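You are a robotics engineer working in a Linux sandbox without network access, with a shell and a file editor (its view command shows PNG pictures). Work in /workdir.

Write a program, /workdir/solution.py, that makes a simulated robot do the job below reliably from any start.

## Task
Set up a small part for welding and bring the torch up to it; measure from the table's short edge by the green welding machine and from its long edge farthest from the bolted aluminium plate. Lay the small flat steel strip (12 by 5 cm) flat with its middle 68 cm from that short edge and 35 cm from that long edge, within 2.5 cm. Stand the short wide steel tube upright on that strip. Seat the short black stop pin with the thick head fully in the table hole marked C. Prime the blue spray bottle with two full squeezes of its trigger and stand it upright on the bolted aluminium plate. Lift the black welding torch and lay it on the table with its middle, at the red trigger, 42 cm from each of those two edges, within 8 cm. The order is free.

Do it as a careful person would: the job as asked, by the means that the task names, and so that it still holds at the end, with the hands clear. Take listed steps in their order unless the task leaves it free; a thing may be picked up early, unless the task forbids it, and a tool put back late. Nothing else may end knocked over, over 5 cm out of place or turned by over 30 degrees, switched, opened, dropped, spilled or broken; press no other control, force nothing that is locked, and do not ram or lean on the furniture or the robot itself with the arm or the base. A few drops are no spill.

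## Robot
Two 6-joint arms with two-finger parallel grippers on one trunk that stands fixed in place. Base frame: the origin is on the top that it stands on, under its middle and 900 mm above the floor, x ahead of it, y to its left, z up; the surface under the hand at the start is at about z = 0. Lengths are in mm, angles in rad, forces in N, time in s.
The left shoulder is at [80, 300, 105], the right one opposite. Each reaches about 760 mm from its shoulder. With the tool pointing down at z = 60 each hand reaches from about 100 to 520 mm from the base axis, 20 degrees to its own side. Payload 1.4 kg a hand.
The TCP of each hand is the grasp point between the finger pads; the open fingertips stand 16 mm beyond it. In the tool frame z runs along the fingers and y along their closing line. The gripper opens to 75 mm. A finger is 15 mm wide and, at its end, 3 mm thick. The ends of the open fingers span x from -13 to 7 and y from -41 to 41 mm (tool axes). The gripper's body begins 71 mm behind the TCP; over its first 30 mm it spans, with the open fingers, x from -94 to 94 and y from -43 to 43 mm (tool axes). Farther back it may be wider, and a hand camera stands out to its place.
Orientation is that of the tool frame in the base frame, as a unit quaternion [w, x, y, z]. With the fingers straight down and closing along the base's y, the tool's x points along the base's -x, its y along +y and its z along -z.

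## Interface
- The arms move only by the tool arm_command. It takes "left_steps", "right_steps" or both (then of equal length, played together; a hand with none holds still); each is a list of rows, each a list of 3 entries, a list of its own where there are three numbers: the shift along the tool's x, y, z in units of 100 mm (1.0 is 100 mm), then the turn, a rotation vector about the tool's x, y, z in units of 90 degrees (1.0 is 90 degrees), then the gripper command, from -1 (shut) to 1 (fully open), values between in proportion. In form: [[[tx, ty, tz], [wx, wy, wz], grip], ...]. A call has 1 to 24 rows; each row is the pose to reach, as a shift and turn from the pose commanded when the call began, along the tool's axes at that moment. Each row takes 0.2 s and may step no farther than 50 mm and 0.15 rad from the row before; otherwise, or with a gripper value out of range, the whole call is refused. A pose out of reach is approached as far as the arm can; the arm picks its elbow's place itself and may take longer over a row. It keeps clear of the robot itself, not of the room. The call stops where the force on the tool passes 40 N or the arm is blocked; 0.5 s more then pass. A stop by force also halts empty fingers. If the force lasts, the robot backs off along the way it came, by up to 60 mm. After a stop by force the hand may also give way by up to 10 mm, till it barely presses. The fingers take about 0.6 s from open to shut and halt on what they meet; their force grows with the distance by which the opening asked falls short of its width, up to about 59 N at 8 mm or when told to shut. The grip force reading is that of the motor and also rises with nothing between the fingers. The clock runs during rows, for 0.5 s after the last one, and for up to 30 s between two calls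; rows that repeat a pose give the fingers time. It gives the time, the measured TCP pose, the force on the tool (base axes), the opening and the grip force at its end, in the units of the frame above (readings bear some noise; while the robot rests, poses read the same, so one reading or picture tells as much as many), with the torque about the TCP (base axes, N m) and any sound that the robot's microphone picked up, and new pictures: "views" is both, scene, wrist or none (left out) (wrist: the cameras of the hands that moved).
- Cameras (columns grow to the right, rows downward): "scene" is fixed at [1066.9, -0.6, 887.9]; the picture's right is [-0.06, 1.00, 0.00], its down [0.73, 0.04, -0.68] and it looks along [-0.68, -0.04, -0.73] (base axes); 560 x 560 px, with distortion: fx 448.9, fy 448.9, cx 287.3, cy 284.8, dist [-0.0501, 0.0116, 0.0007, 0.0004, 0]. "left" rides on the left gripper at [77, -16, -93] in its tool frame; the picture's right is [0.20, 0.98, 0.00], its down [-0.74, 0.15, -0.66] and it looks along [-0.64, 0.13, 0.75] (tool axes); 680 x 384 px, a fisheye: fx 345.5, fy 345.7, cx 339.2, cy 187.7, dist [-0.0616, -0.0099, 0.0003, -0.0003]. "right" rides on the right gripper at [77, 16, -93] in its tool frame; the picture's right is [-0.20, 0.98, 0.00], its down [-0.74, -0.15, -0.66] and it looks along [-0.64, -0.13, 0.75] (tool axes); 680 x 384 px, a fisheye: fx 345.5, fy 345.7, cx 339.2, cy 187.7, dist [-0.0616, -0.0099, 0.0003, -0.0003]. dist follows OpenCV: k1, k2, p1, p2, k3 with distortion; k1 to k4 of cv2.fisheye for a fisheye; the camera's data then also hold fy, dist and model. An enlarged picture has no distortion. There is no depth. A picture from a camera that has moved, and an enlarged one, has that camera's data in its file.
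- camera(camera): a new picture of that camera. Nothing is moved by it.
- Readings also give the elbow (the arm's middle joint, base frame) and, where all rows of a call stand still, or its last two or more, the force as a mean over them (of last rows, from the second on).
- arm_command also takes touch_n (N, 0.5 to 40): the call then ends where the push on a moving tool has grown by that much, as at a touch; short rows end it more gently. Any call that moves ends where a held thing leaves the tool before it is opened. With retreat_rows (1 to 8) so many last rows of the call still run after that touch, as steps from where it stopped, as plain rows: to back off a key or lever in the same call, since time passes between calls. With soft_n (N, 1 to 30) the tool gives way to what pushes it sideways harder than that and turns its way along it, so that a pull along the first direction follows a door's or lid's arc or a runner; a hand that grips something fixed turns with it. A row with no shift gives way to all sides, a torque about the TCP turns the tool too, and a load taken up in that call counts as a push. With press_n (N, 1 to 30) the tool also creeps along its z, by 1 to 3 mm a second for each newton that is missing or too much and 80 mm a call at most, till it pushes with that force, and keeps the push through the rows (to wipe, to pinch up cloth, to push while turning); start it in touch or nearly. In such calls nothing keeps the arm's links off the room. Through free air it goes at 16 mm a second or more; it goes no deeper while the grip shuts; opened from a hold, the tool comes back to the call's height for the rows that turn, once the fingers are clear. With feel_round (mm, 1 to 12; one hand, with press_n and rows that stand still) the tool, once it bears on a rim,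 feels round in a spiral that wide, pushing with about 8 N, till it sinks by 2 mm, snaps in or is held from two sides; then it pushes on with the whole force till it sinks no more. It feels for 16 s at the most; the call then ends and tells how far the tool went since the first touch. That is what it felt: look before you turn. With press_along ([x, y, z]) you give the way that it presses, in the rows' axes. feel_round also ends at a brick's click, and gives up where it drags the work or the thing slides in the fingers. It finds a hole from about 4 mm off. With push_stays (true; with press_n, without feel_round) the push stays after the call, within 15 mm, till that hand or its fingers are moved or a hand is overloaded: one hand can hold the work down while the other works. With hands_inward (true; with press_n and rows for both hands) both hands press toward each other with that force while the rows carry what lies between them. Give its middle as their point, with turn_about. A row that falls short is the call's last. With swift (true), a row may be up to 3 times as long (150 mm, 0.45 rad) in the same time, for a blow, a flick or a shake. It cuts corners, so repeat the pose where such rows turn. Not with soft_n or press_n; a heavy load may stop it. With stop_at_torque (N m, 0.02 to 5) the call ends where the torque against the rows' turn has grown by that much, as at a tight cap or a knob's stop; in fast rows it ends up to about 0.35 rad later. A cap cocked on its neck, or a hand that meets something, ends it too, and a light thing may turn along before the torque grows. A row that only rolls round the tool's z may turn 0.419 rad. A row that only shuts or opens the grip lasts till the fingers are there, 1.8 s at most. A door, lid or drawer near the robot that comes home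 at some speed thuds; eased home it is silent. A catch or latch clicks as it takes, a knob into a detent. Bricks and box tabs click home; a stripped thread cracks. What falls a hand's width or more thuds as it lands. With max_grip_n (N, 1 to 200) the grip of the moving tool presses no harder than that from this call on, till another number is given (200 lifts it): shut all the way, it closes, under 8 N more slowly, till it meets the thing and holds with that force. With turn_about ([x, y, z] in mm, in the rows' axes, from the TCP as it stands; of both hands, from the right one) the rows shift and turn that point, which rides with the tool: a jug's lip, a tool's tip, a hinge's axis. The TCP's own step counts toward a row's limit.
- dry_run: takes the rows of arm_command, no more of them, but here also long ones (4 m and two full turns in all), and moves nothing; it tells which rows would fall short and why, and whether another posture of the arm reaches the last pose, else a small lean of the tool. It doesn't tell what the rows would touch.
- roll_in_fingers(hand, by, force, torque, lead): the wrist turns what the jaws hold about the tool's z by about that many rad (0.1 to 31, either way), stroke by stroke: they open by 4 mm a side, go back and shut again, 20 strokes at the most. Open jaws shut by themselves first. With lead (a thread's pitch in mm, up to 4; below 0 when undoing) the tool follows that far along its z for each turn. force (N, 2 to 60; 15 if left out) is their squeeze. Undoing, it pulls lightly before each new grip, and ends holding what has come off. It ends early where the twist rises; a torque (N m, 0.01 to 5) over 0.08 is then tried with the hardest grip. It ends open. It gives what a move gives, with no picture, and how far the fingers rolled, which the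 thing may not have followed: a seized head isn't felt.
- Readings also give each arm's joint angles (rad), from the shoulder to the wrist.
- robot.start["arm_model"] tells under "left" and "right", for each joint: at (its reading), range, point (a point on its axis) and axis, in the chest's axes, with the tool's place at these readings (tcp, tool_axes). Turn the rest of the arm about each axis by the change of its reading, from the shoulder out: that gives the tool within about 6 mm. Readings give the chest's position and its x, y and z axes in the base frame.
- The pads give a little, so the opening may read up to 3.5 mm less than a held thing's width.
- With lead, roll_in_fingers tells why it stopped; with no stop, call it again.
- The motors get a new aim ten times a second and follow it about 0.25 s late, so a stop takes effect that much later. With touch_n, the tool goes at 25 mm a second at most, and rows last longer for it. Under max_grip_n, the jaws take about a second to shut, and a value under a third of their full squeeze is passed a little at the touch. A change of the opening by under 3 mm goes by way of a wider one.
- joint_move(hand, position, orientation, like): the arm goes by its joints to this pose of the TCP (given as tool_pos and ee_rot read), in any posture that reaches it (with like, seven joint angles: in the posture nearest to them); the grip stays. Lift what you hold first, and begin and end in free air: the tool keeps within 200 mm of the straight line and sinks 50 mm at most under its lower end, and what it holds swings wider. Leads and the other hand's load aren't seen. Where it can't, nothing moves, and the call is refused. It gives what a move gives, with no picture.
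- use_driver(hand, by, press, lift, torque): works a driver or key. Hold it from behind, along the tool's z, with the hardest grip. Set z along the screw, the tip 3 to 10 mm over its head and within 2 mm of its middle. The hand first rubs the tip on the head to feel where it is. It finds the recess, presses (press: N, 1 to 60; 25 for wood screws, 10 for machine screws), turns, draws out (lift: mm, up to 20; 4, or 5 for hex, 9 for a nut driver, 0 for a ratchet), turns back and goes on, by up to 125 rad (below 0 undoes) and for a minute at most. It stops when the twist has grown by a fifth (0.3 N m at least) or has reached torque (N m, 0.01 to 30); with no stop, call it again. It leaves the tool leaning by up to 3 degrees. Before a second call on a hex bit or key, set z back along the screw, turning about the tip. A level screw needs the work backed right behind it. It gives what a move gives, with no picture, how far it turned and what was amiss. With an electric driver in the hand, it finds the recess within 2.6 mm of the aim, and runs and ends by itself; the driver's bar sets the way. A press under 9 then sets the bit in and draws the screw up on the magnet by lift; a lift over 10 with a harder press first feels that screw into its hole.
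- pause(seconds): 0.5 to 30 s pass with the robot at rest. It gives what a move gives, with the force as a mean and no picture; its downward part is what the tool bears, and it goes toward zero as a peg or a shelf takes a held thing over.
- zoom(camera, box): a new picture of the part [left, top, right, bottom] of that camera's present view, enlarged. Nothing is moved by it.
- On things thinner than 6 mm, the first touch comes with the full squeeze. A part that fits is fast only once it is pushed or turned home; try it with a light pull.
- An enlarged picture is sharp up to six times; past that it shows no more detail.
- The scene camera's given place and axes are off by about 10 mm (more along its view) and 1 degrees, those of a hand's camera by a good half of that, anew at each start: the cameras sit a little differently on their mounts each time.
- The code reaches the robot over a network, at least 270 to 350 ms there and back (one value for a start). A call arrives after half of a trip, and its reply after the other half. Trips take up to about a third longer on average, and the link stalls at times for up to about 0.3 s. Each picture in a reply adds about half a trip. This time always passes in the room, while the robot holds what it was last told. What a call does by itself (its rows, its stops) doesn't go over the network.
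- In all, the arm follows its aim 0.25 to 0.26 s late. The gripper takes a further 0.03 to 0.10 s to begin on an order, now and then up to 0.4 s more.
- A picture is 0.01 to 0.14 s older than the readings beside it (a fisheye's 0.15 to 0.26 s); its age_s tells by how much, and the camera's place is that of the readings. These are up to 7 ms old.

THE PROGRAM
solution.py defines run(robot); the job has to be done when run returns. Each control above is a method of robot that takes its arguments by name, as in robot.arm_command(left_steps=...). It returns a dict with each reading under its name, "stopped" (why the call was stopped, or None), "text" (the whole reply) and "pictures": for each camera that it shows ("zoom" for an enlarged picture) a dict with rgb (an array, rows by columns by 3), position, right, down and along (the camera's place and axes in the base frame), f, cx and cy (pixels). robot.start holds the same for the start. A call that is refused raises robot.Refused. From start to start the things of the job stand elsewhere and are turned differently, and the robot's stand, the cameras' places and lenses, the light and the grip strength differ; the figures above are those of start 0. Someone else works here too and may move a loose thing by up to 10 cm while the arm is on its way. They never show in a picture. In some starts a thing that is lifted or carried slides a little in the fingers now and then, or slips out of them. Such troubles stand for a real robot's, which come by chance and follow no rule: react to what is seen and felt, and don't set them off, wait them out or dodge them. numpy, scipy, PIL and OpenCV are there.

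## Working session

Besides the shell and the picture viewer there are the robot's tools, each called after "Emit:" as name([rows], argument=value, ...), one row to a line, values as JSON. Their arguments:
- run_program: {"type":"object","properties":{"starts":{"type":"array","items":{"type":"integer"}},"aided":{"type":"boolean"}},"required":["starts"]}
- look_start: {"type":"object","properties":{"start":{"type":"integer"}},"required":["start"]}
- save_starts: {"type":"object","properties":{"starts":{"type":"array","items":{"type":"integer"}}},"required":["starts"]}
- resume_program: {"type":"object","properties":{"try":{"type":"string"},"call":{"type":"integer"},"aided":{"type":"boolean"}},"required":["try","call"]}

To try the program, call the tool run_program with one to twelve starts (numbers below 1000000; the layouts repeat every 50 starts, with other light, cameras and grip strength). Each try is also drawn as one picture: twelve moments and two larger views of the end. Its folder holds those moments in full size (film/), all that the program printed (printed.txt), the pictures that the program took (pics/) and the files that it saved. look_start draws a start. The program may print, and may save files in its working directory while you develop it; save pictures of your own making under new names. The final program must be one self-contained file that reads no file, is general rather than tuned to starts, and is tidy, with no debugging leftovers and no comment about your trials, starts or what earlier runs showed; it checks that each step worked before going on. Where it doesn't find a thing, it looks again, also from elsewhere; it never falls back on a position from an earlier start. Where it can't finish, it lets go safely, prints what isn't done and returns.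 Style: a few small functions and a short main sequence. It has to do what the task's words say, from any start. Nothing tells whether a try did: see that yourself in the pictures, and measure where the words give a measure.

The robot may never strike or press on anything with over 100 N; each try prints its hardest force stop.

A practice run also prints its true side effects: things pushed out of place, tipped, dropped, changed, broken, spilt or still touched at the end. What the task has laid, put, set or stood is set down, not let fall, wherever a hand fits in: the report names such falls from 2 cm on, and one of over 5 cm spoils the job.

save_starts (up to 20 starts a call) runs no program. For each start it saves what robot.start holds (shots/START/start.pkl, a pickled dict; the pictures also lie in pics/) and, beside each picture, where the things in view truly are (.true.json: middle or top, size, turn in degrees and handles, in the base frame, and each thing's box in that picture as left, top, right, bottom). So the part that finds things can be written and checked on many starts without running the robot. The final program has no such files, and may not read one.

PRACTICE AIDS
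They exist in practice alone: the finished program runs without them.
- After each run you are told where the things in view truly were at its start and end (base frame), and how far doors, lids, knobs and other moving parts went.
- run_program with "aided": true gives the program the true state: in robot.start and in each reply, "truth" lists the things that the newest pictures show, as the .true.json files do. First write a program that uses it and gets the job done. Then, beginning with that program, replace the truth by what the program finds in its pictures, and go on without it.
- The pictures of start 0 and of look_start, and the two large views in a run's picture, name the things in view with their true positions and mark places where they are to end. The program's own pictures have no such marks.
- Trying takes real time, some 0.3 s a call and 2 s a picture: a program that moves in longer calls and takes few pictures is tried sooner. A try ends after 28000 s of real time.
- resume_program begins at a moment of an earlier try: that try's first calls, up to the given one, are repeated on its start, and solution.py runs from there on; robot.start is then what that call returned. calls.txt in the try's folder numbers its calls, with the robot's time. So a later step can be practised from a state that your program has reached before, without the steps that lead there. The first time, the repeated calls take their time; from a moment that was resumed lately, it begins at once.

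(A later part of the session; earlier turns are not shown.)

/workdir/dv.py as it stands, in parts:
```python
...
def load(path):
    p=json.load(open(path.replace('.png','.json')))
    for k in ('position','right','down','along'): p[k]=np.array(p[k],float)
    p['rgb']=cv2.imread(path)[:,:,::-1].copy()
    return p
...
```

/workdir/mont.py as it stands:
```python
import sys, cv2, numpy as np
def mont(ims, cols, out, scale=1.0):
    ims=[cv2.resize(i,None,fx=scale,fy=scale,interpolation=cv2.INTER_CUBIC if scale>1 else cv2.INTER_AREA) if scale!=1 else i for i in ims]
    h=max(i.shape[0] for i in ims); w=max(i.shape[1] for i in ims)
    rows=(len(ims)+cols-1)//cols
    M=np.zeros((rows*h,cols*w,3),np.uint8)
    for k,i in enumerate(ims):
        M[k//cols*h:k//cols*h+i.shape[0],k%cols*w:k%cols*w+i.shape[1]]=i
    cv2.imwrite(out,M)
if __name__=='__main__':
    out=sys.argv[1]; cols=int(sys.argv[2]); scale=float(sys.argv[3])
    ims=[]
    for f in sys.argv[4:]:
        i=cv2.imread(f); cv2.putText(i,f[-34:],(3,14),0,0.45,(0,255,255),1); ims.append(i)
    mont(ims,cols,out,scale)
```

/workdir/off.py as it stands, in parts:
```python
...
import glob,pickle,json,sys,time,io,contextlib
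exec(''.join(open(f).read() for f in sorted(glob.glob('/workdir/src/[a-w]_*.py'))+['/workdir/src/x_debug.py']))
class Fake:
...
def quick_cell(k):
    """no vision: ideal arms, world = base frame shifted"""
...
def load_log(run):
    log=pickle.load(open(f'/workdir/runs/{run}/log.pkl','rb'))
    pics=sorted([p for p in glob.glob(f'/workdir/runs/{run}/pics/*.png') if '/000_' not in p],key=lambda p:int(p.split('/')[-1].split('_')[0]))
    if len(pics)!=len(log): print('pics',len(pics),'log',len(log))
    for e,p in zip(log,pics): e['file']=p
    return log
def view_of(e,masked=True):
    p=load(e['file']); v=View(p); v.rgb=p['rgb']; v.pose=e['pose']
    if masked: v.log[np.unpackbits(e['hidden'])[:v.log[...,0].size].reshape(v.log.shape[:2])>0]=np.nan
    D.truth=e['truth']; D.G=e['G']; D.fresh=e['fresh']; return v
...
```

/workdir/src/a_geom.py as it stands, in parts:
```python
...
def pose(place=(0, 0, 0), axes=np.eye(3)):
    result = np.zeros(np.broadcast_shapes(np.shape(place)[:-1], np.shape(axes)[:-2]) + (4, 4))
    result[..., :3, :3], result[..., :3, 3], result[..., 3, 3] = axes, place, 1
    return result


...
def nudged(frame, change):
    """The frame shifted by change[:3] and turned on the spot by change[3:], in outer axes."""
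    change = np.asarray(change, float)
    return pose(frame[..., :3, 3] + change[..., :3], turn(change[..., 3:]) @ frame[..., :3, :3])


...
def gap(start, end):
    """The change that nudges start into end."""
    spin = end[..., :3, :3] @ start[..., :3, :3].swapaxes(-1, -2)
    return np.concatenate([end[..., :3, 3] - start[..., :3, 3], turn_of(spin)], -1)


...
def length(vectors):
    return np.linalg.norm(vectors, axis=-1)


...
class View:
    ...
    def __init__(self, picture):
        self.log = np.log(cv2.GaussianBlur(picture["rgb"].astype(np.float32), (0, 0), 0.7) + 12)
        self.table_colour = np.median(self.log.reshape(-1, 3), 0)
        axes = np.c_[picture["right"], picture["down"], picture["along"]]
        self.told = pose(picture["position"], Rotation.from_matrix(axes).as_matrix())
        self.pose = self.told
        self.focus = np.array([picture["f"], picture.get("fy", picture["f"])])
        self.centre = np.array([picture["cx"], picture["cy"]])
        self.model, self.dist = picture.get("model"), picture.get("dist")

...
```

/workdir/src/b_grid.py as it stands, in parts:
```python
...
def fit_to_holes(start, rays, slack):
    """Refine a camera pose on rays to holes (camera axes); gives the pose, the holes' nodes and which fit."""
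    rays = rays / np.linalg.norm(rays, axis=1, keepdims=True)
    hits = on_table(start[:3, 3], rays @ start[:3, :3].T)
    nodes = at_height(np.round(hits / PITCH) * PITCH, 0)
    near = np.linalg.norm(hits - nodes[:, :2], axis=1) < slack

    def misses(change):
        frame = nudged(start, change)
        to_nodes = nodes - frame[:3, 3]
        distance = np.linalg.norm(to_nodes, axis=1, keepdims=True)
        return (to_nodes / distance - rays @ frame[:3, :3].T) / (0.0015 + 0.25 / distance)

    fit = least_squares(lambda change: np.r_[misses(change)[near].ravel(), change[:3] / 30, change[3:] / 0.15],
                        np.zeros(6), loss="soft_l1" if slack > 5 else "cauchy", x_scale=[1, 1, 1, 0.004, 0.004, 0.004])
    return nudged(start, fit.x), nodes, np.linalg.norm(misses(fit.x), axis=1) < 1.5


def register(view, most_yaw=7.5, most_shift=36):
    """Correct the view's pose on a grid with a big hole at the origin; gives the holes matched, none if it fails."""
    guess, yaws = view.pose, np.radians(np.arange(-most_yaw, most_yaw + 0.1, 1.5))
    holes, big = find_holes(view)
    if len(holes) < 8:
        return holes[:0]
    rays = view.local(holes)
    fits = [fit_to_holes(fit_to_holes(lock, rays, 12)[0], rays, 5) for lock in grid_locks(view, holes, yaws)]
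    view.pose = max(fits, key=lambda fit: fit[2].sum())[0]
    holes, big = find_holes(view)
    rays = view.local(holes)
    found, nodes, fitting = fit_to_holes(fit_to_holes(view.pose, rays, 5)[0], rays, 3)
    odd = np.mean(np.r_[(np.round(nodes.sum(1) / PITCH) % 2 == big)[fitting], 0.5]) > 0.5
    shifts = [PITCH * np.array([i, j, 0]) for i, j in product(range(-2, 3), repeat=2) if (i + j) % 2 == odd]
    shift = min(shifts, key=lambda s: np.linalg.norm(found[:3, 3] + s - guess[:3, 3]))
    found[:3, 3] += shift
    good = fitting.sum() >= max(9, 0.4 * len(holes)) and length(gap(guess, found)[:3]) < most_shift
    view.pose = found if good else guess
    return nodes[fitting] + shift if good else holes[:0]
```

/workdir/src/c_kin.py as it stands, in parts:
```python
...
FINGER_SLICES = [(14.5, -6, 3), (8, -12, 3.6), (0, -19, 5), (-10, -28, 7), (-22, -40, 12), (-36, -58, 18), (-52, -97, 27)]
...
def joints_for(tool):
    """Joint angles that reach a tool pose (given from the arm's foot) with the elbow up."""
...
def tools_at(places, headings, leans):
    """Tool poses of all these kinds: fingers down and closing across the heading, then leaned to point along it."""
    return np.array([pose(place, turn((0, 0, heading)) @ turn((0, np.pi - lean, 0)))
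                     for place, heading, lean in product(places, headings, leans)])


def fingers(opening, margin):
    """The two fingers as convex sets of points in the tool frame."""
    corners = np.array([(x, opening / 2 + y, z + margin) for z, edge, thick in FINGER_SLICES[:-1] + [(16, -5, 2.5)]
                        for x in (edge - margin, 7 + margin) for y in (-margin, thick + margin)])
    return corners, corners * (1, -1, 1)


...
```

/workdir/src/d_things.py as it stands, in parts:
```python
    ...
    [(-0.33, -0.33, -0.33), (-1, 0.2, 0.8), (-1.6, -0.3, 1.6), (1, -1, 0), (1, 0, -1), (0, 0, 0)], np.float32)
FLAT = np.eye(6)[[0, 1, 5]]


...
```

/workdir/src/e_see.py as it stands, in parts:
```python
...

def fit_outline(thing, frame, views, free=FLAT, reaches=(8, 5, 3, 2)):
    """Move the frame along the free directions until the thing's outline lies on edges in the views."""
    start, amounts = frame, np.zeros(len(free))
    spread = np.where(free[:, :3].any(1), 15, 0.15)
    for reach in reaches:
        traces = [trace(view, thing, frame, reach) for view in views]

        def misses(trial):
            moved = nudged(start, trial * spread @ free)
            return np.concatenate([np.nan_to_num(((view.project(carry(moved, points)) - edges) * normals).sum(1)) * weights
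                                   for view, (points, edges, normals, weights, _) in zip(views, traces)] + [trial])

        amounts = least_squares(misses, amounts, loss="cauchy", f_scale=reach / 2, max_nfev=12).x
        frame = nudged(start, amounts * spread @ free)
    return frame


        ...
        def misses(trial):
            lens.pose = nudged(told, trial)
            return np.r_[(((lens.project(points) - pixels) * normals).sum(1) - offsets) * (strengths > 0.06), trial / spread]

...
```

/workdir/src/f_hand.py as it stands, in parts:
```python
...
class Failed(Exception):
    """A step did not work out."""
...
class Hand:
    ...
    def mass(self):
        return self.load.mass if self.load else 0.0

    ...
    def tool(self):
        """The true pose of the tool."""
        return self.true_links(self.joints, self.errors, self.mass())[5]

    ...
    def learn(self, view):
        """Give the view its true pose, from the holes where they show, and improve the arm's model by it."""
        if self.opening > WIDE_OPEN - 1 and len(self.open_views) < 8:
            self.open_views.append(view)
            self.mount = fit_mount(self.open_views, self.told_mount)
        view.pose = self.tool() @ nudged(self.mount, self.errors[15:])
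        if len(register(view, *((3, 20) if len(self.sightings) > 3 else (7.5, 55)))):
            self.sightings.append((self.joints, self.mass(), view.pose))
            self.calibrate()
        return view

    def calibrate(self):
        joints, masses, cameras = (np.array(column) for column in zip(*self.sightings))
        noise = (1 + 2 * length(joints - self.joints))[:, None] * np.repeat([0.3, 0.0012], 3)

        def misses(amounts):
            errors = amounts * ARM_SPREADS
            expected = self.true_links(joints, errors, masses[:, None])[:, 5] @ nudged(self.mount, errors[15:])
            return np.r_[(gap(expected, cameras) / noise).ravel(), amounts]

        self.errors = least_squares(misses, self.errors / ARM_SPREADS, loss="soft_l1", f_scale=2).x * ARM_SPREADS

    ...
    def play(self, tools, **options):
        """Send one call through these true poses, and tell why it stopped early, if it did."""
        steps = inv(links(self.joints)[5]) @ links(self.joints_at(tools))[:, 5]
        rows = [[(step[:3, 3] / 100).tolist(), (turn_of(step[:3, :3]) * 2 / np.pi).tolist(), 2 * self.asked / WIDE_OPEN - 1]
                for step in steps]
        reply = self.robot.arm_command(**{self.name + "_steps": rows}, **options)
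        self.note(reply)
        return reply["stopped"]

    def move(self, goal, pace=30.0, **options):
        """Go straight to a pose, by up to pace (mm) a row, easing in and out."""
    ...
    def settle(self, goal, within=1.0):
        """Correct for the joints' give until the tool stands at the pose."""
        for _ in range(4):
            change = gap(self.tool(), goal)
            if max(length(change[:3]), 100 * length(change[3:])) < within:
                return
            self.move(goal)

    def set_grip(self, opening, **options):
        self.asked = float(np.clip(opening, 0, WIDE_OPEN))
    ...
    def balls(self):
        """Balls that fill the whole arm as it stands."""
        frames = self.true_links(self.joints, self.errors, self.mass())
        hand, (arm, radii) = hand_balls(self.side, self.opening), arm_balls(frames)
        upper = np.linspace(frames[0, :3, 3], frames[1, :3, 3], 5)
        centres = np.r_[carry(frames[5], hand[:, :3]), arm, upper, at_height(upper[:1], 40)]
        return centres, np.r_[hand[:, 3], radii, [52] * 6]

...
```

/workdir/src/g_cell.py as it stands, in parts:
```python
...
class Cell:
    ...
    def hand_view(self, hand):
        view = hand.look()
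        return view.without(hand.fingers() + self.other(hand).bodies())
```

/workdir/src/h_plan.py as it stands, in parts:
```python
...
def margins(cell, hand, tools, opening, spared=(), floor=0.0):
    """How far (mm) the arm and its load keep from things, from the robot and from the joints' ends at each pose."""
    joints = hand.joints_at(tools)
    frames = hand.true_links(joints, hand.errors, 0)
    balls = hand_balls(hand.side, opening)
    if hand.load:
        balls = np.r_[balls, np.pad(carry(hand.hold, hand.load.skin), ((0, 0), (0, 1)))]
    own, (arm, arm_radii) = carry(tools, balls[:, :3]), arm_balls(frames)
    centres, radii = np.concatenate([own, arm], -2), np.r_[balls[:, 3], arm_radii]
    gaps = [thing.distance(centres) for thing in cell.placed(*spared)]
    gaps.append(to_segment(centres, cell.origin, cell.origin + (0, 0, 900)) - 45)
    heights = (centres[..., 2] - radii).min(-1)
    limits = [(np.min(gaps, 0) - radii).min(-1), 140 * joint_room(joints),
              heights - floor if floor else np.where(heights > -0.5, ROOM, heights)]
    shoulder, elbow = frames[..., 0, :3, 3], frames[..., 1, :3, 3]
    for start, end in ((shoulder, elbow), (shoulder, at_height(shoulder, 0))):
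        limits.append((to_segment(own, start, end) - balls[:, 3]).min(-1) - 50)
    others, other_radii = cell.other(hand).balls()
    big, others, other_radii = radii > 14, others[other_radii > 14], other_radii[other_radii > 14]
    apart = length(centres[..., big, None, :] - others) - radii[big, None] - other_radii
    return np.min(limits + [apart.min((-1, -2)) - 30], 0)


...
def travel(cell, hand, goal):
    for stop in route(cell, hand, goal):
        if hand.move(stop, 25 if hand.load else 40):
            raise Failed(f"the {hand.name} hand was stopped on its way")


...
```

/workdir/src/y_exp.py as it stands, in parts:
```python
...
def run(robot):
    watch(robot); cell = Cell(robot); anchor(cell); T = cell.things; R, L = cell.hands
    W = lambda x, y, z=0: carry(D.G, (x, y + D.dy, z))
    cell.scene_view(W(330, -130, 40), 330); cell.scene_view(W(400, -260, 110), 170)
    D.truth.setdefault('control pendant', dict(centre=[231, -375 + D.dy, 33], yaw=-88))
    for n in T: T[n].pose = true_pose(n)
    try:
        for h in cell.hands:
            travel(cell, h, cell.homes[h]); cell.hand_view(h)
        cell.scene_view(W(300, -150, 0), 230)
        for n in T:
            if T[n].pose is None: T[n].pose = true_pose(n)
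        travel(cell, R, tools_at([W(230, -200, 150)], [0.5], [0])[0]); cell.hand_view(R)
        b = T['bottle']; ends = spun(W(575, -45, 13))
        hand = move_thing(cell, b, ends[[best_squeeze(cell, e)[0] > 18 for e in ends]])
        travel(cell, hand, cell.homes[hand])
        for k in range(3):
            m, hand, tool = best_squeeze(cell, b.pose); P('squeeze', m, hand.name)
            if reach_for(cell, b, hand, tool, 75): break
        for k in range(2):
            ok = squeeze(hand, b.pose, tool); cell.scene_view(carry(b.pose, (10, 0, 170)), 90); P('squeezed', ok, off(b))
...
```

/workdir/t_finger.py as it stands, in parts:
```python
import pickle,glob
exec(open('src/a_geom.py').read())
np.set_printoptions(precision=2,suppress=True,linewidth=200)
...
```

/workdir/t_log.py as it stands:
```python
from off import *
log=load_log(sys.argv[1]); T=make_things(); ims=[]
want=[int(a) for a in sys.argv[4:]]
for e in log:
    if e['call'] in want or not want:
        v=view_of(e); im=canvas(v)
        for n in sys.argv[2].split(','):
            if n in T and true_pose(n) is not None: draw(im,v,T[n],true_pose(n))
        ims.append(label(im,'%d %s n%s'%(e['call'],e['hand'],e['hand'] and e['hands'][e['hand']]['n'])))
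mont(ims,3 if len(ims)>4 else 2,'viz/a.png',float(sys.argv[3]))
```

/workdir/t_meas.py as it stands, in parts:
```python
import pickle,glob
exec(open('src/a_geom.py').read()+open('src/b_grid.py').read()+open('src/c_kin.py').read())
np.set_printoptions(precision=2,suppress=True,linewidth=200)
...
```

```bash
cd /workdir && cat > t_a.py <<'E'
from off import *
np.set_printoptions(precision=2)
c=quick_cell(0); h=c.hands[0]
log=load_log('012_start0')
for e in log:
    if e['call'] in (116,120,126):
        v=view_of(e); R=v.told@inv(h.told_mount); q=joints_for(pose(-h.foot)@R); print(R[:3,3],R[:3,2],R[:3,0],q, (inv(e['G'])@e['hands']['right']['tool'])[:3,3], (inv(e['G'])@e['hands']['right']['tool'])[:3,0])
for sw,z,hd,ln,T,text in pickle.load(open('runs/013_start0/dry.pkl','rb')):
    if ln==0 and z==22 and sw==.75: print(np.degrees(hd).round(),text[:330])
E
python3 t_a.py
```

```text
[ 178.02 -201.98   91.07] [ 0.04  0.01 -1.  ] [-1.   -0.04 -0.04] [ 0.56 -0.36  2.24  1.21  0.01  0.52] [ 177.21 -206.31   90.03] [-1. -0.  0.]
[ 177.11 -200.23   62.61] [ 0.05  0.01 -1.  ] [-0.84 -0.54 -0.05] [ 0.69 -0.31  2.33  1.08  0.02  0.12] [ 175.85 -207.01   60.73] [-0.86 -0.5  -0.  ]
[ 177.71 -199.12   53.64] [ 0.05  0.01 -1.  ] [-0.76 -0.65 -0.04] [ 0.73 -0.29  2.35  1.04  0.02  0.01] [ 176.5  -206.75   51.64] [-0.78 -0.62 -0.  ]
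-110.0 right hand would fall short: row 17, 18, 19, 20, 21, 22, 23, 24 (row 17: the arm would meet the robot's body; short by 7.0 mm and 0.0 rad; no clear posture reaches the last pose from here)
-90.0 right hand would fall short: row 18, 19, 20, 21, 22, 23, 24 (row 18: the arm would meet the robot's body; short by 8.0 mm and 0.0 rad; no clear posture reaches the last pose from here)
-60.0 right hand would fall short: row 19, 20, 21, 22, 23, 24 (row 19: the arm would meet the robot's body; short by 3.0 mm and 0.0 rad; no clear posture reaches the last pose from here; it does with the tool turned by [0.157, 0.506, 0.0] rad about the base axes)
-30.0 right hand would fall short: row 23, 24 (row 23: the arm would meet the robot's body; short by 4.0 mm and 0.0 rad; no clear posture reaches the last pose from here; it does with the tool turned by [-0.227, 0.14, 0.0] rad about the base axes)
0.0 right hand would fall short: row 14, 15, 16, 17, 18, 19, 20, 21, 22, 23, 24 (row 14: the arm would meet the robot's body; short by 7.0 mm and 0.0 rad; no clear posture reaches the last pose from here)
30.0 right hand would fall short: row 15, 16, 17, 18, 19, 20, 21, 22, 23, 24 (row 15: the arm would meet the robot's body; short by 8.0 mm and 0.0 rad; no clear posture reaches the last pose from here)
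60.0 right hand would fall short: row 18, 19, 20, 21, 22, 23, 24 (row 18: the arm would meet the robot's body; short by 10.0 mm and 0.0 rad; no clear posture reaches the last pose from here)
90.0 right hand would fall short: row 16, 17, 18, 19, 20, 21, 22, 23, 24 (row 16: the arm would meet the robot's body; short by 7.0 mm and 0.0 rad; no clear posture reaches the last pose from here)
110.0 right hand would fall short: row 15, 16, 17, 18, 19, 20, 21, 22, 23, 24 (row 15: the arm would meet the robot's body; short by 9.0 mm and 0.0 rad; no clear posture reaches the last pose from here)
```

```bash
cd /workdir && python3 - <<'E'
def sub(p,*pairs):
    p='/workdir/src/'+p; s=open(p).read()
    for a,b in zip(pairs[::2],pairs[1::2]):
        assert a in s,(p,a); s=s.replace(a,b)
    open(p,'w').write(s)
open('/workdir/ed.py','w').write('''def sub(p,*pairs):
    p='/workdir/src/'+p; s=open(p).read()
    for a,b in zip(pairs[::2],pairs[1::2]):
        assert a in s,(p,a); s=s.replace(a,b)
    open(p,'w').write(s)
def cut(p,start,end,new):
    p='/workdir/src/'+p; s=open(p).read(); a=s.index(start); b=s.index(end,a+1) if end else len(s)
    open(p,'w').write(s[:a]+new+s[b:])
''')
sub('b_grid.py','gives the pose, the holes\' nodes and which fit."""','gives it, the holes\' nodes, which fit, and its covariance."""',
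 'np.linalg.norm(misses(fit.x), axis=1) < 1.5','length(misses(fit.x)) < 1.5, inv(fit.jac.T @ fit.jac)',
 'found, nodes, fitting = fit','found, nodes, fitting, view.doubt = fit')
sub('a_geom.py','        self.pose = self.told\n','        self.pose, self.doubt = self.told, None\n')
sub('f_hand.py','''            self.sightings.append((self.joints, self.mass(), view.pose))
            self.calibrate()
        return view
''','''            self.sightings.append((self.joints, self.mass(), view.pose, 6 * view.doubt))
            self.calibrate()
            view.pose = self.tool() @ nudged(self.mount, self.errors[15:])
        return view
''','joints, masses, cameras = (','joints, masses, cameras, doubts = (',
'''np.repeat([0.3, 0.0012], 3)
''','''np.repeat([0.25, 0.001], 3)
        weights = inv(np.linalg.cholesky(doubts + np.eye(6) * noise[:, None] ** 2))
''','(gap(expected, cameras) / noise).ravel()','(weights @ gap(expected, cameras)[..., None]).ravel()',
'''        return reply["stopped"]
''','''        return reply["stopped"] or any("out of reach" in key for key in reply)
''','''                return
            self.move(goal)
''','''                return
            if self.move(goal):
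                raise Failed(f"the {self.name} hand can't get to where it should")
''')
sub('c_kin.py','''    """The two fingers as convex sets of points in the tool frame."""
    corners = np.array([(x, opening / 2 + y, z + margin) for z, edge, thick in FINGER_SLICES[:-1] + [(16, -5, 2.5)]
                        for x in (edge - margin, 7 + margin) for y in (-margin, thick + margin)])
    return corners, corners * (1, -1, 1)
''','''    """The ends and the roots of the two fingers and their rail, as convex sets of points in the tool frame."""
    rings = np.array([[(x, opening / 2 + y, z + margin) for x in (edge - margin, 7 + margin) for y in (-margin, thick + margin)]
                      for z, edge, thick in FINGER_SLICES])
    pieces = [rings[:5].reshape(-1, 3), rings[4:].reshape(-1, 3)]
    return pieces + [piece * (1, -1, 1) for piece in pieces] + [np.array(list(product((-99, 9), range(-70, 71, 20), (-70, -50))))]
''')
sub('h_plan.py','''    others, other_radii = cell''','''    limits.append((np.maximum(length(own[..., :2] - hand.foot[:2]) - 100, own[..., 2] - 40) - balls[:, 3]).min(-1))
    others, other_radii = cell''')
sub('e_see.py','''def fit_outline(thing, frame, views, free=FLAT, reaches=(8, 5, 3, 2)):
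    """Move the frame along the free directions until the thing's outline lies on edges in the views."""
''','''def fit_outline(thing, frame, views, free=None, reaches=(8, 5, 3, 2)):
    """Move the frame, on the table or along the free directions, until the thing's outline lies on edges in the views."""
    if free is None:
        free = np.eye(6)[[0, 1, 5] if thing.period or frame[2, 2] < 0.9 else [0, 1]]
''')
sub('d_things.py','FLAT = np.eye(6)[[0, 1, 5]]\n','')
sub('y_exp.py','''            travel(cell, h, cell.homes[h]); cell.hand_view(h)
''','''            travel(cell, h, tools_at([h.foot + (230, -90 * h.side, 190)], [-0.7 * h.side], [0.7])[0]) if h is L else 0
            h is L and cell.hand_view(h)
            travel(cell, h, cell.homes[h]); cell.hand_view(h)
''',"[0.5], [0])[0]); cell.hand_view(R)","[0.5], [0.5])[0]); cell.hand_view(R)")
E
./build.sh src/x_debug.py src/y_exp.py
```

```text
(no output)
```

Emit:
run_program(starts=[1,5,13,17], aided=true)

```text
start 1: the program ran to its end; ended at 151 s after 77 calls; force stops 0; side effects: none; picture: runs/014_start1/film.png
truly, at the start (base frame, mm): welding torch middle [404.0, 38.0, 17.0], turned 118.0 degrees; welding table top [300.0, -60.0, 0.0], turned -90.0 degrees; short stop pin middle [230.0, -50.0, 32.0], turned -90.0 degrees; fixture hole marked C top [332.0, -237.0, -22.0], turned -90.0 degrees; steel coupon middle [343.0, -212.0, 3.0], turned 0.0 degrees; tube offcut middle [151.0, -193.0, 15.0], turned 2.0 degrees; anti-spatter spray middle [394.0, -356.0, 112.0], turned 156.0 degrees; anti-spatter spray trigger middle [422.0, -369.0, 180.0], turned to -0.0 degrees (shut 0.0, open 20.0); aluminium adapter plate top [596.0, -76.0, 13.0], turned -90.0 degrees;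 pliers handle middle [420.0, 372.0, 125.0], turned to 0.1 degrees (shut 0.0, open 24.0); welding pliers middle [390.0, 380.0, 107.0], turned -13.0 degrees; torch nozzle middle [337.0, -103.0, 17.0], turned 118.0 degrees; steel tool stand middle [403.0, 391.0, 59.0], turned -58.0 degrees; pendant power switch middle [262.0, -364.0, 64.0], turned to 12.0 degrees (shut -12.0, open 12.0); torch trigger middle [414.0, 41.0, 17.0], turned to -0.0 degrees (shut 0.0, open 9.0); voltage trim knob middle [222.0, -364.0, 71.0], turned to -0.0 degrees (shut -90.0, open 90.0)
truly, at the end (base frame, mm): welding torch middle [404.0, 38.0, 17.0], turned 118.0 degrees; welding table top [300.0, -60.0, 0.0], turned -90.0 degrees; short stop pin middle [230.0, -50.0, 32.0], turned -90.0 degrees; fixture hole marked C top [332.0, -237.0, -22.0], turned -90.0 degrees; steel coupon middle [343.0, -212.0, 3.0], turned 0.0 degrees; tube offcut middle [151.0, -193.0, 15.0], turned 2.0 degrees; anti-spatter spray middle [572.0, -97.0, 125.0], turned 164.0 degrees; anti-spatter spray trigger middle [601.0, -105.0, 193.0], turned to -0.0 degrees (shut 0.0, open 20.0); aluminium adapter plate top [596.0, -76.0, 13.0], turned -90.0 degrees; welding pliers middle [390.0, 380.0, 107.0], turned -13.0 degrees; pliers handle middle [420.0, 372.0, 125.0], turned to 0.1 degrees (shut 0.0, open 24.0); steel tool stand middle [403.0, 391.0, 59.0], turned -58.0 degrees; black pointer cone middle [753.0, -183.0, 28.0], turned -90.0 degrees; torch nozzle middle [337.0, -103.0, 17.0], turned 118.0 degrees; torch trigger middle [414.0, 41.0, 17.0], turned to -0.0 degrees (shut 0.0, open 9.0); low bench clamp pad middle [509.0, -449.0, 88.0], turned to -0.0 degrees (shut -25.0, open 35.0)
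truly, parts that move: anti-spatter spray trigger turns from 0 (shut) to 20 (open) degrees: -0 at the start, -0 to -0 on the way, -0 at the end; pliers handle turns from 0 (shut) to 24 (open) degrees: 0.1 at the start, 0.1 to 0.1 on the way, 0.1 at the end; pendant power switch turns from -12 (shut) to 12 (open) degrees: 12 at the start, 12 to 12 on the way, 12 at the end; torch trigger turns from 0 (shut) to 9 (open) degrees: -0 at the start, -0 to -0 on the way, -0 at the end; voltage trim knob turns from -90 (shut) to 90 (open) degrees: -0 at the start, -0 to -0 on the way, -0 at the end; arc enable button slides from 0 (shut) to 2 (open) mm: -0 at the start, -0 to -0 on the way, -0 at the end; gas test button slides from 0 (shut) to 2 (open) mm: -0 at the start, -0 to -0 on the way, -0 at the end; clear button slides from 0 (shut) to 2 (open) mm: -0 at the start, -0 to -0 on the way, -0 at the end

start 5: the program ran to its end; ended at 130 s after 71 calls; force stops 0; side effects: none; picture: runs/014_start5/film.png
truly, at the start (base frame, mm): welding torch middle [404.0, 88.0, 17.0], turned 118.0 degrees; welding table top [300.0, -10.0, 0.0], turned -90.0 degrees; short stop pin middle [230.0, 0.0, 32.0], turned -90.0 degrees; fixture hole marked C top [332.0, -187.0, -22.0], turned -90.0 degrees; steel coupon middle [249.0, -177.0, 3.0], turned 0.0 degrees; tube offcut middle [181.0, -74.0, 15.0], turned 1.0 degrees; anti-spatter spray middle [377.0, -191.0, 112.0], turned 62.0 degrees; anti-spatter spray trigger middle [363.0, -218.0, 180.0], turned to -0.0 degrees (shut 0.0, open 20.0); aluminium adapter plate top [596.0, -26.0, 13.0], turned -90.0 degrees; pliers handle middle [420.0, 422.0, 125.0], turned to 0.1 degrees (shut 0.0, open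 24.0); welding pliers middle [390.0, 430.0, 107.0], turned -13.0 degrees; pendant power switch middle [262.0, -314.0, 64.0], turned to 12.0 degrees (shut -12.0, open 12.0); low bench clamp pad middle [509.0, -399.0, 88.0], turned to -0.0 degrees (shut -25.0, open 35.0); steel tool stand middle [403.0, 441.0, 59.0], turned -58.0 degrees; voltage trim knob middle [222.0, -314.0, 71.0], turned to -0.0 degrees (shut -90.0, open 90.0); emergency stop button middle [262.0, -429.0, 79.0], slid to 0.0 (shut 0.0, open 5.0)
truly, at the end (base frame, mm): welding torch middle [404.0, 88.0, 17.0], turned 118.0 degrees; welding table top [300.0, -10.0, 0.0], turned -90.0 degrees; short stop pin middle [230.0, 0.0, 32.0], turned -90.0 degrees; fixture hole marked C top [332.0, -187.0, -22.0], turned -90.0 degrees; steel coupon middle [249.0, -177.0, 3.0], turned 0.0 degrees; tube offcut middle [181.0, -74.0, 15.0], turned 1.0 degrees; anti-spatter spray middle [573.0, -58.0, 125.0], turned 104.0 degrees; anti-spatter spray trigger middle [580.0, -87.0, 193.0], turned to -0.0 degrees (shut 0.0, open 20.0); aluminium adapter plate top [596.0, -26.0, 13.0], turned -90.0 degrees; welding pliers middle [390.0, 430.0, 107.0], turned -13.0 degrees; pliers handle middle [420.0, 422.0, 125.0], turned to 0.1 degrees (shut 0.0, open 24.0); torch nozzle middle [337.0, -53.0, 17.0], turned 118.0 degrees; steel tool stand middle [403.0, 441.0, 59.0], turned -58.0 degrees; torch trigger middle [414.0, 91.0, 17.0], turned to -0.0 degrees (shut 0.0, open 9.0); black pointer cone middle [753.0, -133.0, 28.0], turned -90.0 degrees; low bench clamp pad middle [509.0, -399.0, 88.0], turned to -0.0 degrees (shut -25.0, open 35.0)
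truly, parts that move: anti-spatter spray trigger turns from 0 (shut) to 20 (open) degrees: -0 at the start, -0 to -0 on the way, -0 at the end; pliers handle turns from 0 (shut) to 24 (open) degrees: 0.1 at the start, 0.1 to 0.1 on the way, 0.1 at the end; pendant power switch turns from -12 (shut) to 12 (open) degrees: 12 at the start, 12 to 12 on the way, 12 at the end; low bench clamp pad turns from -25 (shut) to 35 (open) degrees: -0 at the start, -0 to -0 on the way, -0 at the end; voltage trim knob turns from -90 (shut) to 90 (open) degrees: -0 at the start, -0 to -0 on the way, -0 at the end; emergency stop button slides from 0 (shut) to 5 (open) mm: 0 at the start, 0 to 0 on the way, 0 at the end; arc enable button slides from 0 (shut) to 2 (open) mm: -0 at the start, -0 to -0 on the way, -0 at the end; clear button slides from 0 (shut) to 2 (open) mm: -0 at the start, -0 to -0 on the way, -0 at the end

start 13: the program ran to its end; ended at 318 s after 167 calls; force stops 0; side effects: spatter spray tipped; picture: runs/014_start13/film.png
truly, at the start (base frame, mm): welding torch middle [404.0, 38.0, 17.0], turned 118.0 degrees; welding table top [300.0, -60.0, 0.0], turned -90.0 degrees; short stop pin middle [230.0, -50.0, 32.0], turned -90.0 degrees; fixture hole marked C top [332.0, -237.0, -22.0], turned -90.0 degrees; steel coupon middle [245.0, -268.0, 3.0], turned 0.0 degrees; tube offcut middle [180.0, -210.0, 15.0], turned -90.0 degrees; anti-spatter spray middle [385.0, -365.0, 112.0], turned -63.0 degrees; anti-spatter spray trigger middle [371.0, -338.0, 180.0], turned to -0.0 degrees (shut 0.0, open 20.0); aluminium adapter plate top [596.0, -76.0, 13.0], turned -90.0 degrees; pliers handle middle [420.0, 372.0, 125.0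], turned to 0.1 degrees (shut 0.0, open 24.0); welding pliers middle [390.0, 380.0, 107.0], turned -13.0 degrees; steel tool stand middle [403.0, 391.0, 59.0], turned -58.0 degrees; torch nozzle middle [337.0, -103.0, 17.0], turned 118.0 degrees; pendant power switch middle [262.0, -364.0, 64.0], turned to 12.0 degrees (shut -12.0, open 12.0); voltage trim knob middle [222.0, -364.0, 71.0], turned to -0.0 degrees (shut -90.0, open 90.0); low bench clamp pad middle [509.0, -449.0, 88.0], turned to -0.0 degrees (shut -25.0, open 35.0)
truly, at the end (base frame, mm): welding torch middle [404.0, 38.0, 17.0], turned 118.0 degrees; welding table top [300.0, -60.0, 0.0], turned -90.0 degrees; short stop pin middle [382.0, -241.0, 13.0], turned -91.0 degrees; fixture hole marked C top [332.0, -237.0, -22.0], turned -90.0 degrees; steel coupon middle [247.0, -130.0, 3.0], turned 91.0 degrees; tube offcut middle [251.0, -130.0, 21.0], turned -113.0 degrees; anti-spatter spray middle [497.0, 20.0, 43.0], turned 27.0 degrees; anti-spatter spray trigger middle [439.0, 66.0, 47.0], turned to -0.0 degrees (shut 0.0, open 20.0); voltage trim knob middle [222.0, -364.0, 71.0], turned to -0.0 degrees (shut -90.0, open 90.0); pendant power switch middle [262.0, -364.0, 64.0], turned to 12.0 degrees (shut -12.0, open 12.0); arc enable button middle [182.0, -374.0, 61.0], slid to -0.0 (shut 0.0, open 2.0); clear button middle [183.0, -409.0, 63.0], slid to -0.0 (shut 0.0, open 2.0); welding pliers middle [390.0, 380.0, 107.0], turned -13.0 degrees; control pendant middle [231.0, -425.0, 33.0], turned -88.0 degrees; gas test button middle [185.0, -444.0, 61.0], slid to -0.0 (shut 0.0, open 2.0); pliers handle middle [420.0, 372.0, 125.0], turned to 0.1 degrees (shut 0.0, open 24.0)
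truly, parts that move: anti-spatter spray trigger turns from 0 (shut) to 20 (open) degrees: -0 at the start, -0 to 20 on the way, -0 at the end; pliers handle turns from 0 (shut) to 24 (open) degrees: 0.1 at the start, 0.1 to 0.1 on the way, 0.1 at the end; pendant power switch turns from -12 (shut) to 12 (open) degrees: 12 at the start, 12 to 12 on the way, 12 at the end; voltage trim knob turns from -90 (shut) to 90 (open) degrees: -0 at the start, -0 to -0 on the way, -0 at the end; low bench clamp pad turns from -25 (shut) to 35 (open) degrees: -0 at the start, -0 to -0 on the way, -0 at the end; torch trigger turns from 0 (shut) to 9 (open) degrees: -0 at the start, -0 to -0 on the way, -0 at the end; emergency stop button slides from 0 (shut) to 5 (open) mm: 0 at the start, 0 to 0 on the way, 0 at the end; arc enable button slides from 0 (shut) to 2 (open) mm: -0 at the start, -0 to -0 on the way, -0 at the end

start 17: the program ran to its end; ended at 344 s after 185 calls; force stops 0; side effects: none; picture: runs/014_start17/film.png
truly, at the start (base frame, mm): welding torch middle [404.0, 88.0, 17.0], turned 118.0 degrees; welding table top [300.0, -10.0, 0.0], turned -90.0 degrees; short stop pin middle [230.0, 0.0, 32.0], turned -90.0 degrees; fixture hole marked C top [332.0, -187.0, -22.0], turned -90.0 degrees; steel coupon middle [181.0, -88.0, 3.0], turned 0.0 degrees; tube offcut middle [169.0, -201.0, 15.0], turned -178.0 degrees; anti-spatter spray middle [404.0, -144.0, 112.0], turned 6.0 degrees; anti-spatter spray trigger middle [374.0, -147.0, 180.0], turned to -0.0 degrees (shut 0.0, open 20.0); aluminium adapter plate top [596.0, -26.0, 13.0], turned -90.0 degrees; pliers handle middle [420.0, 422.0, 125.0], turned to 0.1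 degrees (shut 0.0, open 24.0); welding pliers middle [390.0, 430.0, 107.0], turned -13.0 degrees; pendant power switch middle [262.0, -314.0, 64.0], turned to 12.0 degrees (shut -12.0, open 12.0); low bench clamp pad middle [509.0, -399.0, 88.0], turned to -0.0 degrees (shut -25.0, open 35.0); steel tool stand middle [403.0, 441.0, 59.0], turned -58.0 degrees; voltage trim knob middle [222.0, -314.0, 71.0], turned to -0.0 degrees (shut -90.0, open 90.0); emergency stop button middle [262.0, -429.0, 79.0], slid to 0.0 (shut 0.0, open 5.0)
truly, at the end (base frame, mm): welding torch middle [404.0, 88.0, 17.0], turned 118.0 degrees; welding table top [300.0, -10.0, 0.0], turned -90.0 degrees; short stop pin middle [362.0, -216.0, 12.0], turned -140.0 degrees; fixture hole marked C top [332.0, -187.0, -22.0], turned -90.0 degrees; steel coupon middle [250.0, -80.0, 3.0], turned 90.0 degrees; tube offcut middle [252.0, -79.0, 21.0], turned -178.0 degrees; anti-spatter spray middle [553.0, -52.0, 125.0], turned 7.0 degrees; anti-spatter spray trigger middle [522.0, -55.0, 193.0], turned to -0.0 degrees (shut 0.0, open 20.0); aluminium adapter plate top [596.0, -26.0, 13.0], turned -90.0 degrees; voltage trim knob middle [222.0, -314.0, 71.0], turned to -0.0 degrees (shut -90.0, open 90.0); torch trigger middle [414.0, 91.0, 17.0], turned to -0.0 degrees (shut 0.0, open 9.0); pendant power switch middle [262.0, -314.0, 64.0], turned to 12.0 degrees (shut -12.0, open 12.0); arc enable button middle [182.0, -324.0, 61.0], slid to -0.0 (shut 0.0, open 2.0); clear button middle [183.0, -359.0, 63.0], slid to -0.0 (shut 0.0, open 2.0); gas test button middle [185.0, -394.0, 61.0], slid to -0.0 (shut 0.0, open 2.0); control pendant middle [231.0, -375.0, 33.0], turned -88.0 degrees
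truly, parts that move: anti-spatter spray trigger turns from 0 (shut) to 20 (open) degrees: -0 at the start, -0 to 20 on the way, -0 at the end; pliers handle turns from 0 (shut) to 24 (open) degrees: 0.1 at the start, 0.1 to 0.1 on the way, 0.1 at the end; pendant power switch turns from -12 (shut) to 12 (open) degrees: 12 at the start, 12 to 12 on the way, 12 at the end; low bench clamp pad turns from -25 (shut) to 35 (open) degrees: -0 at the start, -0 to -0 on the way, -0 at the end; voltage trim knob turns from -90 (shut) to 90 (open) degrees: -0 at the start, -0 to -0 on the way, -0 at the end; emergency stop button slides from 0 (shut) to 5 (open) mm: 0 at the start, 0 to 0 on the way, 0 at the end; arc enable button slides from 0 (shut) to 2 (open) mm: -0 at the start, -0 to -0 on the way, -0 at the end; clear button slides from 0 (shut) to 2 (open) mm: -0 at the start, -0 to -0 on the way, -0 at the end
```

```bash
cd /workdir; for d in runs/014*; do echo == $d; grep -v '^ *$' $d/printed.txt | grep -v 'route via\|stop: stopped\|heard click\|\^^' | cut -c1-130 | awk '/locate/ && !/TRUTH/ {printf "%s %s %.2f %s%s%s%s%s; ", $1,substr($4,1,2),$5,$6,$7,$8,$9,$10; next} {print}'; done
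```

```text
== runs/014_start1
origin error [7.5 0.4 0. ]
#16 50s grip bottle right w 23 o 75 heading -24 lean 1.20 end [575. -95.  13.] -15
#18 bo 0.39 [1.4-4.70.]; #21 bo 0.48 [-4.3-1.3-0.]yaw; #23 67s grip bottle right w 23 o 75 heading -26 lean 1.20 end [575. -95.  13.] -15
#25 bo 0.35 [0.6-5.2-0.]; #29 bo 0.47 [-0.5-4.3-0.]yaw; #32 bo 0.58 [-0.2-2.8-0.]yaw; #34 84s shut 23.6
#37 85s held 23.6 None [-2.7 -2.3 -6.4] yaw -0.2 tilt 4
#41 94s held 23.6 None [ 1.3 -4.  -8.3] yaw -0.7 tilt 1
#49 bo 0.31 [23.1-18.2.1]yaw; #49 105s TRUTH USED [ 23.1 -18.    2.1] yaw 4.5 tilt 0
#51 112s squeeze 18.27203786276905 right
#53 bo 0.76 [1.53.80.]yaw; #56 bo 0.76 [1.54.10.]yaw; #59 bo 0.66 [0.81.10.]yaw; #61 130s squeeze 20.0 right
#63 bo 0.71 [3.22.80.]yaw; #65 135s squeeze 18.327639552221438 right
#67 bo 0.75 [3.22.10.]yaw; #71 bo 0.78 [2.12.50.]yaw; #74 bo 0.61 [1.52.80.]yaw; Traceback (most recent call last):
  File "solution.py", line 1158, in run
    ok = squeeze(hand, b.pose, tool); cell.scene_view(carry(b.pose, (10, 0, 170)), 90); P('squeezed', ok, off(b))
  File "solution.py", line 1053, in squeeze
    hand.play(np.array([frame @ pose((shift, 0, 0)) @ tool] * 4))
  File "solution.py", line 1108, in g
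    try: r = f(*a, **k)
  File "solution.py", line 742, in play
    reply = self.robot.arm_command(**{self.name + "_steps": rows}, **options)
  File "solution.py", line 1071, in call
    r = _f(**kw); D.n += 1; take(r)
    return self._answer()
Refused: row 1 steps farther than a row can; nothing moved
== runs/014_start13
origin error [ 8.1 12.7  0. ]
#13 36s grip bottle right w 23 o 75 heading -63 lean 1.05 end [575. -95.  13.] 180
#16 bo 0.67 [1.8-4.60.]; #21 bo 0.68 [1.1-3.2-0.]; #24 bo 0.77 [0.4-1.2-0.]; #25 63s shut 24.0
#28 65s held 24.0 None [ 0.3 -0.8 -1. ] yaw -0.9 tilt 2
#31 72s held 24.0 None [ 1.   1.7 -2.7] yaw -0.5 tilt 3
#40 bo 0.53 [-6.52.82.7]yaw0.4; #43 95s squeeze 18.855656585859663 left
#45 bo 0.72 [4.9-0.92.7]yaw; #47 104s squeeze 18.429453438502513 left
#49 bo 0.75 [7.71.42.7]yaw0.5; #55 bo 0.74 [6.70.92.7]yaw0.3; #59 bo 0.70 [6.5-1.62.7]yaw; #61 124s squeeze 17.737529734856174 left
#63 bo 0.73 [7.61.52.7]yaw0.5; #67 bo 0.75 [6.90.92.7]yaw0.4; #70 bo 0.67 [6.3-0.72.7]yaw; #74 142s shut 45.8
#77 145s squeezed False [15.3 -0.7  1.7] yaw -2.0 tilt 2
#79 149s shut 47.9
#82 153s squeezed True [20.3  1.3 -0.3] yaw -3.0 tilt 6
#87 164s grip strip right w 50 o 61 heading -90 lean 0.00 end [ 250. -130.    0.] 180
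#89 st 0.85 [0.1-0.90.]; #94 st 0.85 [0.4-1.40.]; #97 st 0.81 [-0.2-1.30.]yaw; #98 186s shut 49.7
#101 188s held 49.7 None [ 0.3 -1.6 -0.8] yaw -0.3 tilt 0
#105 198s held 49.7 None [ 1.9  0.1 -0.2] yaw -0.0 tilt 1
#114 st 0.87 [0.80.10.5]yaw-0.5; #114 212s grip pin right w 24.6 o 56 heading 0 lean 0.00 end [ 331.8 -237.4  -21.5] 0
#117 pi 0.73 [0.8-0.20.]; #121 pi 0.74 [0.70.10.]yaw; #125 pi 0.75 [1.4-0.20.]; #126 234s shut 24.1
#129 236s held 24.1 None [1.  0.2 0.1] yaw 0.0 tilt 0
#132 242s held 24.1 None [ 1.5 -0.4 -1.3] yaw 0.0 tilt 0
#138 269s lowered [-2.   0.3 18.7 -0.3  3.7 -0. ] [-0.6, -0.3, 15.2]
#142 pi 0.24 [-43.1-2.116.3]yaw0.0; #142 274s TRUTH USED [-43.1  -2.1  16.3] yaw 0.0 tilt 90
#142 274s grip tube right w 38 o 64 heading 15 lean 0.20 end [ 250. -130.    6.] -15
#144 tu 0.53 [1.4-1.20.]; #148 tu 0.60 [-1.60.80.]yaw; #151 tu 0.60 [0.30.40.]yaw; #153 294s shut 34.3
#156 296s held 34.3 None [-0.3 -0.9 -0.5] yaw 0.0 tilt 1
#159 302s held 34.3 None [-1.3  0.4 -0.7] yaw 0.0 tilt 1
#166 tu 0.00 [-1.21.0.3]yaw0.0; Traceback (most recent call last):
  File "solution.py", line 1167, in run
    move_thing(cell, t, np.array([pose(W(320, 180) - carry(t.pose, (60, -20, 0))) @ t.pose]))
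  File "solution.py", line 1014, in move_thing
    hand, grip, end = pick_up(cell, thing, ends)
  File "solution.py", line 977, in pick_up
    hand, grip, tool, end = choose_grip(cell, thing, ends)
  File "solution.py", line 1108, in g
    try: r = f(*a, **k)
  File "solution.py", line 931, in choose_grip
    raise Failed(f"no hand can move the {thing.name} from where it is")
<run_path>.Failed: no hand can move the torch from where it is
== runs/014_start17
origin error [-8.5 -2.3  0. ]
#12 33s grip bottle right w 23 o 75 heading 6 lean 1.05 end [575. -45.  13.] -165
#14 bo 0.75 [4.51.20.]yaw; #17 bo 0.58 [1.4-0.10.]; #19 bo 0.79 [2.80.40.]yaw; #21 55s shut 23.7
#24 56s held 23.7 None [ 2.5 -0.2 -1.6] yaw -0.2 tilt 4
#28 64s held 23.7 None [3.2 0.2 1.2] yaw -0.3 tilt 1
#37 bo 0.56 [-5.-1.83.4]yaw-0.4; #39 84s squeeze 20.0 left
#41 bo 0.61 [2.2-4.43.4]yaw; #43 bo 0.58 [2.6-4.33.4]yaw; #46 bo 0.56 [2.8-3.73.4]yaw; #51 105s shut 52.5
#54 108s squeezed True [ 7.8 -2.7  3.4] yaw 9.4 tilt 0
#56 112s shut 52.5
#59 115s squeezed True [ 5.8 -5.7  3.4] yaw 14.4 tilt 0
#63 124s grip strip left w 50 o 70 heading -90 lean 0.00 end [250. -80.   0.] 180
#66 st 0.86 [0.-0.30.]; #71 st 0.86 [0.1-0.7-0.]; #74 st 0.86 [-0.1-0.9-0.]yaw; #76 147s shut 49.4
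#79 149s held 49.4 None [ 0.8 -0.4 -0.4] yaw 0.1 tilt 0
#84 161s held 49.4 None [ 0.1 -0.2 -2.1] yaw -0.0 tilt 1
#92 st 0.81 [-2.50.3.7]yaw0.4; #92 172s grip pin left w 24.6 o 48 heading -45 lean 0.50 end [ 331.8 -187.4  -21.5] -30
#95 pi 0.83 [1.5-1.20.]; #98 pi 0.85 [2.-0.80.]; #101 pi 0.88 [2.-1.0.]yaw; #102 196s shut 24.0
#105 198s held 24.0 None [ 2.2 -1.4  0. ] yaw 0.0 tilt 1
#108 204s held 24.0 None [ 1.3 -2.2 -0.5] yaw 0.0 tilt 1
#115 231s lowered [-0.1  3.5 18.  -3.2  1.6 -0.5] [-2.2, 1.1, 14.2]
#119 pi 0.26 [-27.828.316.8]yaw0.0; #119 237s TRUTH USED [-27.8  28.3  16.8] yaw 0.0 tilt 91
#119 237s grip tube left w 38 o 56 heading -90 lean 0.80 end [250. -80.   6.] 0
#121 tu 0.75 [0.6-4.90.]; #127 tu 0.70 [-0.3-1.0.]yaw; #131 tu 0.68 [-1.-4.10.]yaw; #133 258s shut 36.6
#136 260s held 36.6 None [-0.2 -3.8  0.1] yaw 0.0 tilt 0
#139 265s held 36.6 None [ 0.7 -2.9 -0.4] yaw 0.0 tilt 0
#147 tu 0.71 [0.2-0.8-0.8]yaw; #148 279s grip torch left w 33 o 70 heading 73 lean 0.00 end [356.7 231.5   0. ] -107
#151 to 0.68 [-6.6-5.10.]yaw; #155 to 0.67 [-8.7-11.70.]; #155 294s TRUTH USED [ -8.7 -11.7   0. ] yaw -0.4 tilt 90
#157 300s grip torch left w 33 o 70 heading 73 lean 0.00 end [356.7 231.5   0. ] -107
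#159 to 0.67 [-5.6-1.0.]yaw; #163 to 0.63 [-6.6-2.10.]yaw; #165 to 0.58 [-9.8-24.-0.]; #165 312s TRUTH USED [ -9.8 -24.   -0. ] yaw 1.7 tilt 90
#167 317s grip torch left w 33 o 70 heading 73 lean 0.00 end [356.7 231.5   0. ] -107
#169 to 0.66 [-4.8-0.2-0.]yaw; #173 to 0.67 [-7.5-8.1-0.]yaw; #173 324s TRUTH USED [-7.5 -8.1 -0. ] yaw -0.4 tilt 90
#175 329s grip torch left w 33 o 70 heading 73 lean 0.00 end [356.7 231.5   0. ] -107
#177 to 0.69 [-6.6-5.0.]yaw; #183 to 0.66 [-8.-10.60.]; #183 339s TRUTH USED [ -8.  -10.6   0. ] yaw -0.3 tilt 90
Traceback (most recent call last):
  File "solution.py", line 1167, in run
    move_thing(cell, t, np.array([pose(W(320, 180) - carry(t.pose, (60, -20, 0))) @ t.pose]))
  File "solution.py", line 1014, in move_thing
    hand, grip, end = pick_up(cell, thing, ends)
  File "solution.py", line 981, in pick_up
    raise Failed(f"the {thing.name} is not where it seems to be")
<run_path>.Failed: the torch is not where it seems to be
== runs/014_start5
origin error [ 5.2 -0.4  0. ]
#13 36s grip bottle left w 23 o 75 heading -118 lean 1.35 end [575. -45.  13.] -75
#16 bo 0.54 [5.311.10.]; #16 47s TRUTH USED [ 5.3 11.1  0. ] yaw 1.0 tilt 0
#20 bo 0.59 [6.315.0.]; #20 52s TRUTH USED [ 6.3 15.   0. ] yaw 4.0 tilt 0
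#26 bo 0.47 [5.60.70.]yaw; #28 65s grip bottle left w 23 o 75 heading -111 lean 1.35 end [575. -45.  13.] -75
#30 bo 0.56 [8.212.20.]; #30 67s TRUTH USED [ 8.2 12.2  0. ] yaw 1.3 tilt 0
#32 70s grip bottle left w 23 o 75 heading -118 lean 1.35 end [575. -45.  13.] -75
#34 bo 0.50 [5.913.10.]; #34 72s TRUTH USED [ 5.9 13.1  0. ] yaw 1.3 tilt 0
#37 bo 0.58 [5.313.-0.]; #37 76s TRUTH USED [ 5.3 13.  -0. ] yaw 3.4 tilt 0
#39 bo 0.38 [5.810.0.]; #39 80s TRUTH USED [ 5.8 10.   0. ] yaw 11.9 tilt 0
#40 82s shut 23.7
#43 84s held 23.7 None [ 5.2 -0.4 -1.7] yaw 1.1 tilt 4
#47 91s held 23.7 None [ 4.1  3.9 -4.4] yaw 0.6 tilt 2
#54 bo 0.68 [4.74.6-0.1]yaw; #55 107s squeeze 20.0 right
#57 bo 0.61 [5.1-0.4-0.1]yaw; #60 bo 0.64 [1.70.7-0.1]yaw; #62 119s squeeze 20.0 right
#64 bo 0.64 [5.4-1.-0.1]yaw; #66 124s squeeze 20.0 right
#68 bo 0.56 [2.-0.5-0.1]yaw; Traceback (most recent call last):
  File "solution.py", line 1158, in run
    ok = squeeze(hand, b.pose, tool); cell.scene_view(carry(b.pose, (10, 0, 170)), 90); P('squeezed', ok, off(b))
  File "solution.py", line 1053, in squeeze
    hand.play(np.array([frame @ pose((shift, 0, 0)) @ tool] * 4))
  File "solution.py", line 1108, in g
    try: r = f(*a, **k)
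  File "solution.py", line 742, in play
    reply = self.robot.arm_command(**{self.name + "_steps": rows}, **options)
  File "solution.py", line 1071, in call
    r = _f(**kw); D.n += 1; take(r)
    return self._answer()
Refused: row 1 steps farther than a row can; nothing moved
```

```bash
cd /workdir && python3 t_log.py 014_start13 bottle,pin 0.6 63 67 70 77 82 86 125 131 132 133 142 143; grep -n 'stop\|heard' runs/014_start13/printed.txt | cut -c1-150
```

```text
24:   #74 heard click
27:   #79 heard click
38:   #110 stop: stopped in row 1 (right hand): the force on the tool changed by as muc []
48:   #136 stop: stopped in row 1 (right hand): the force on the tool changed by as muc []
59:   #162 stop: stopped in row 1 (right hand): the force on the tool changed by as muc []
```

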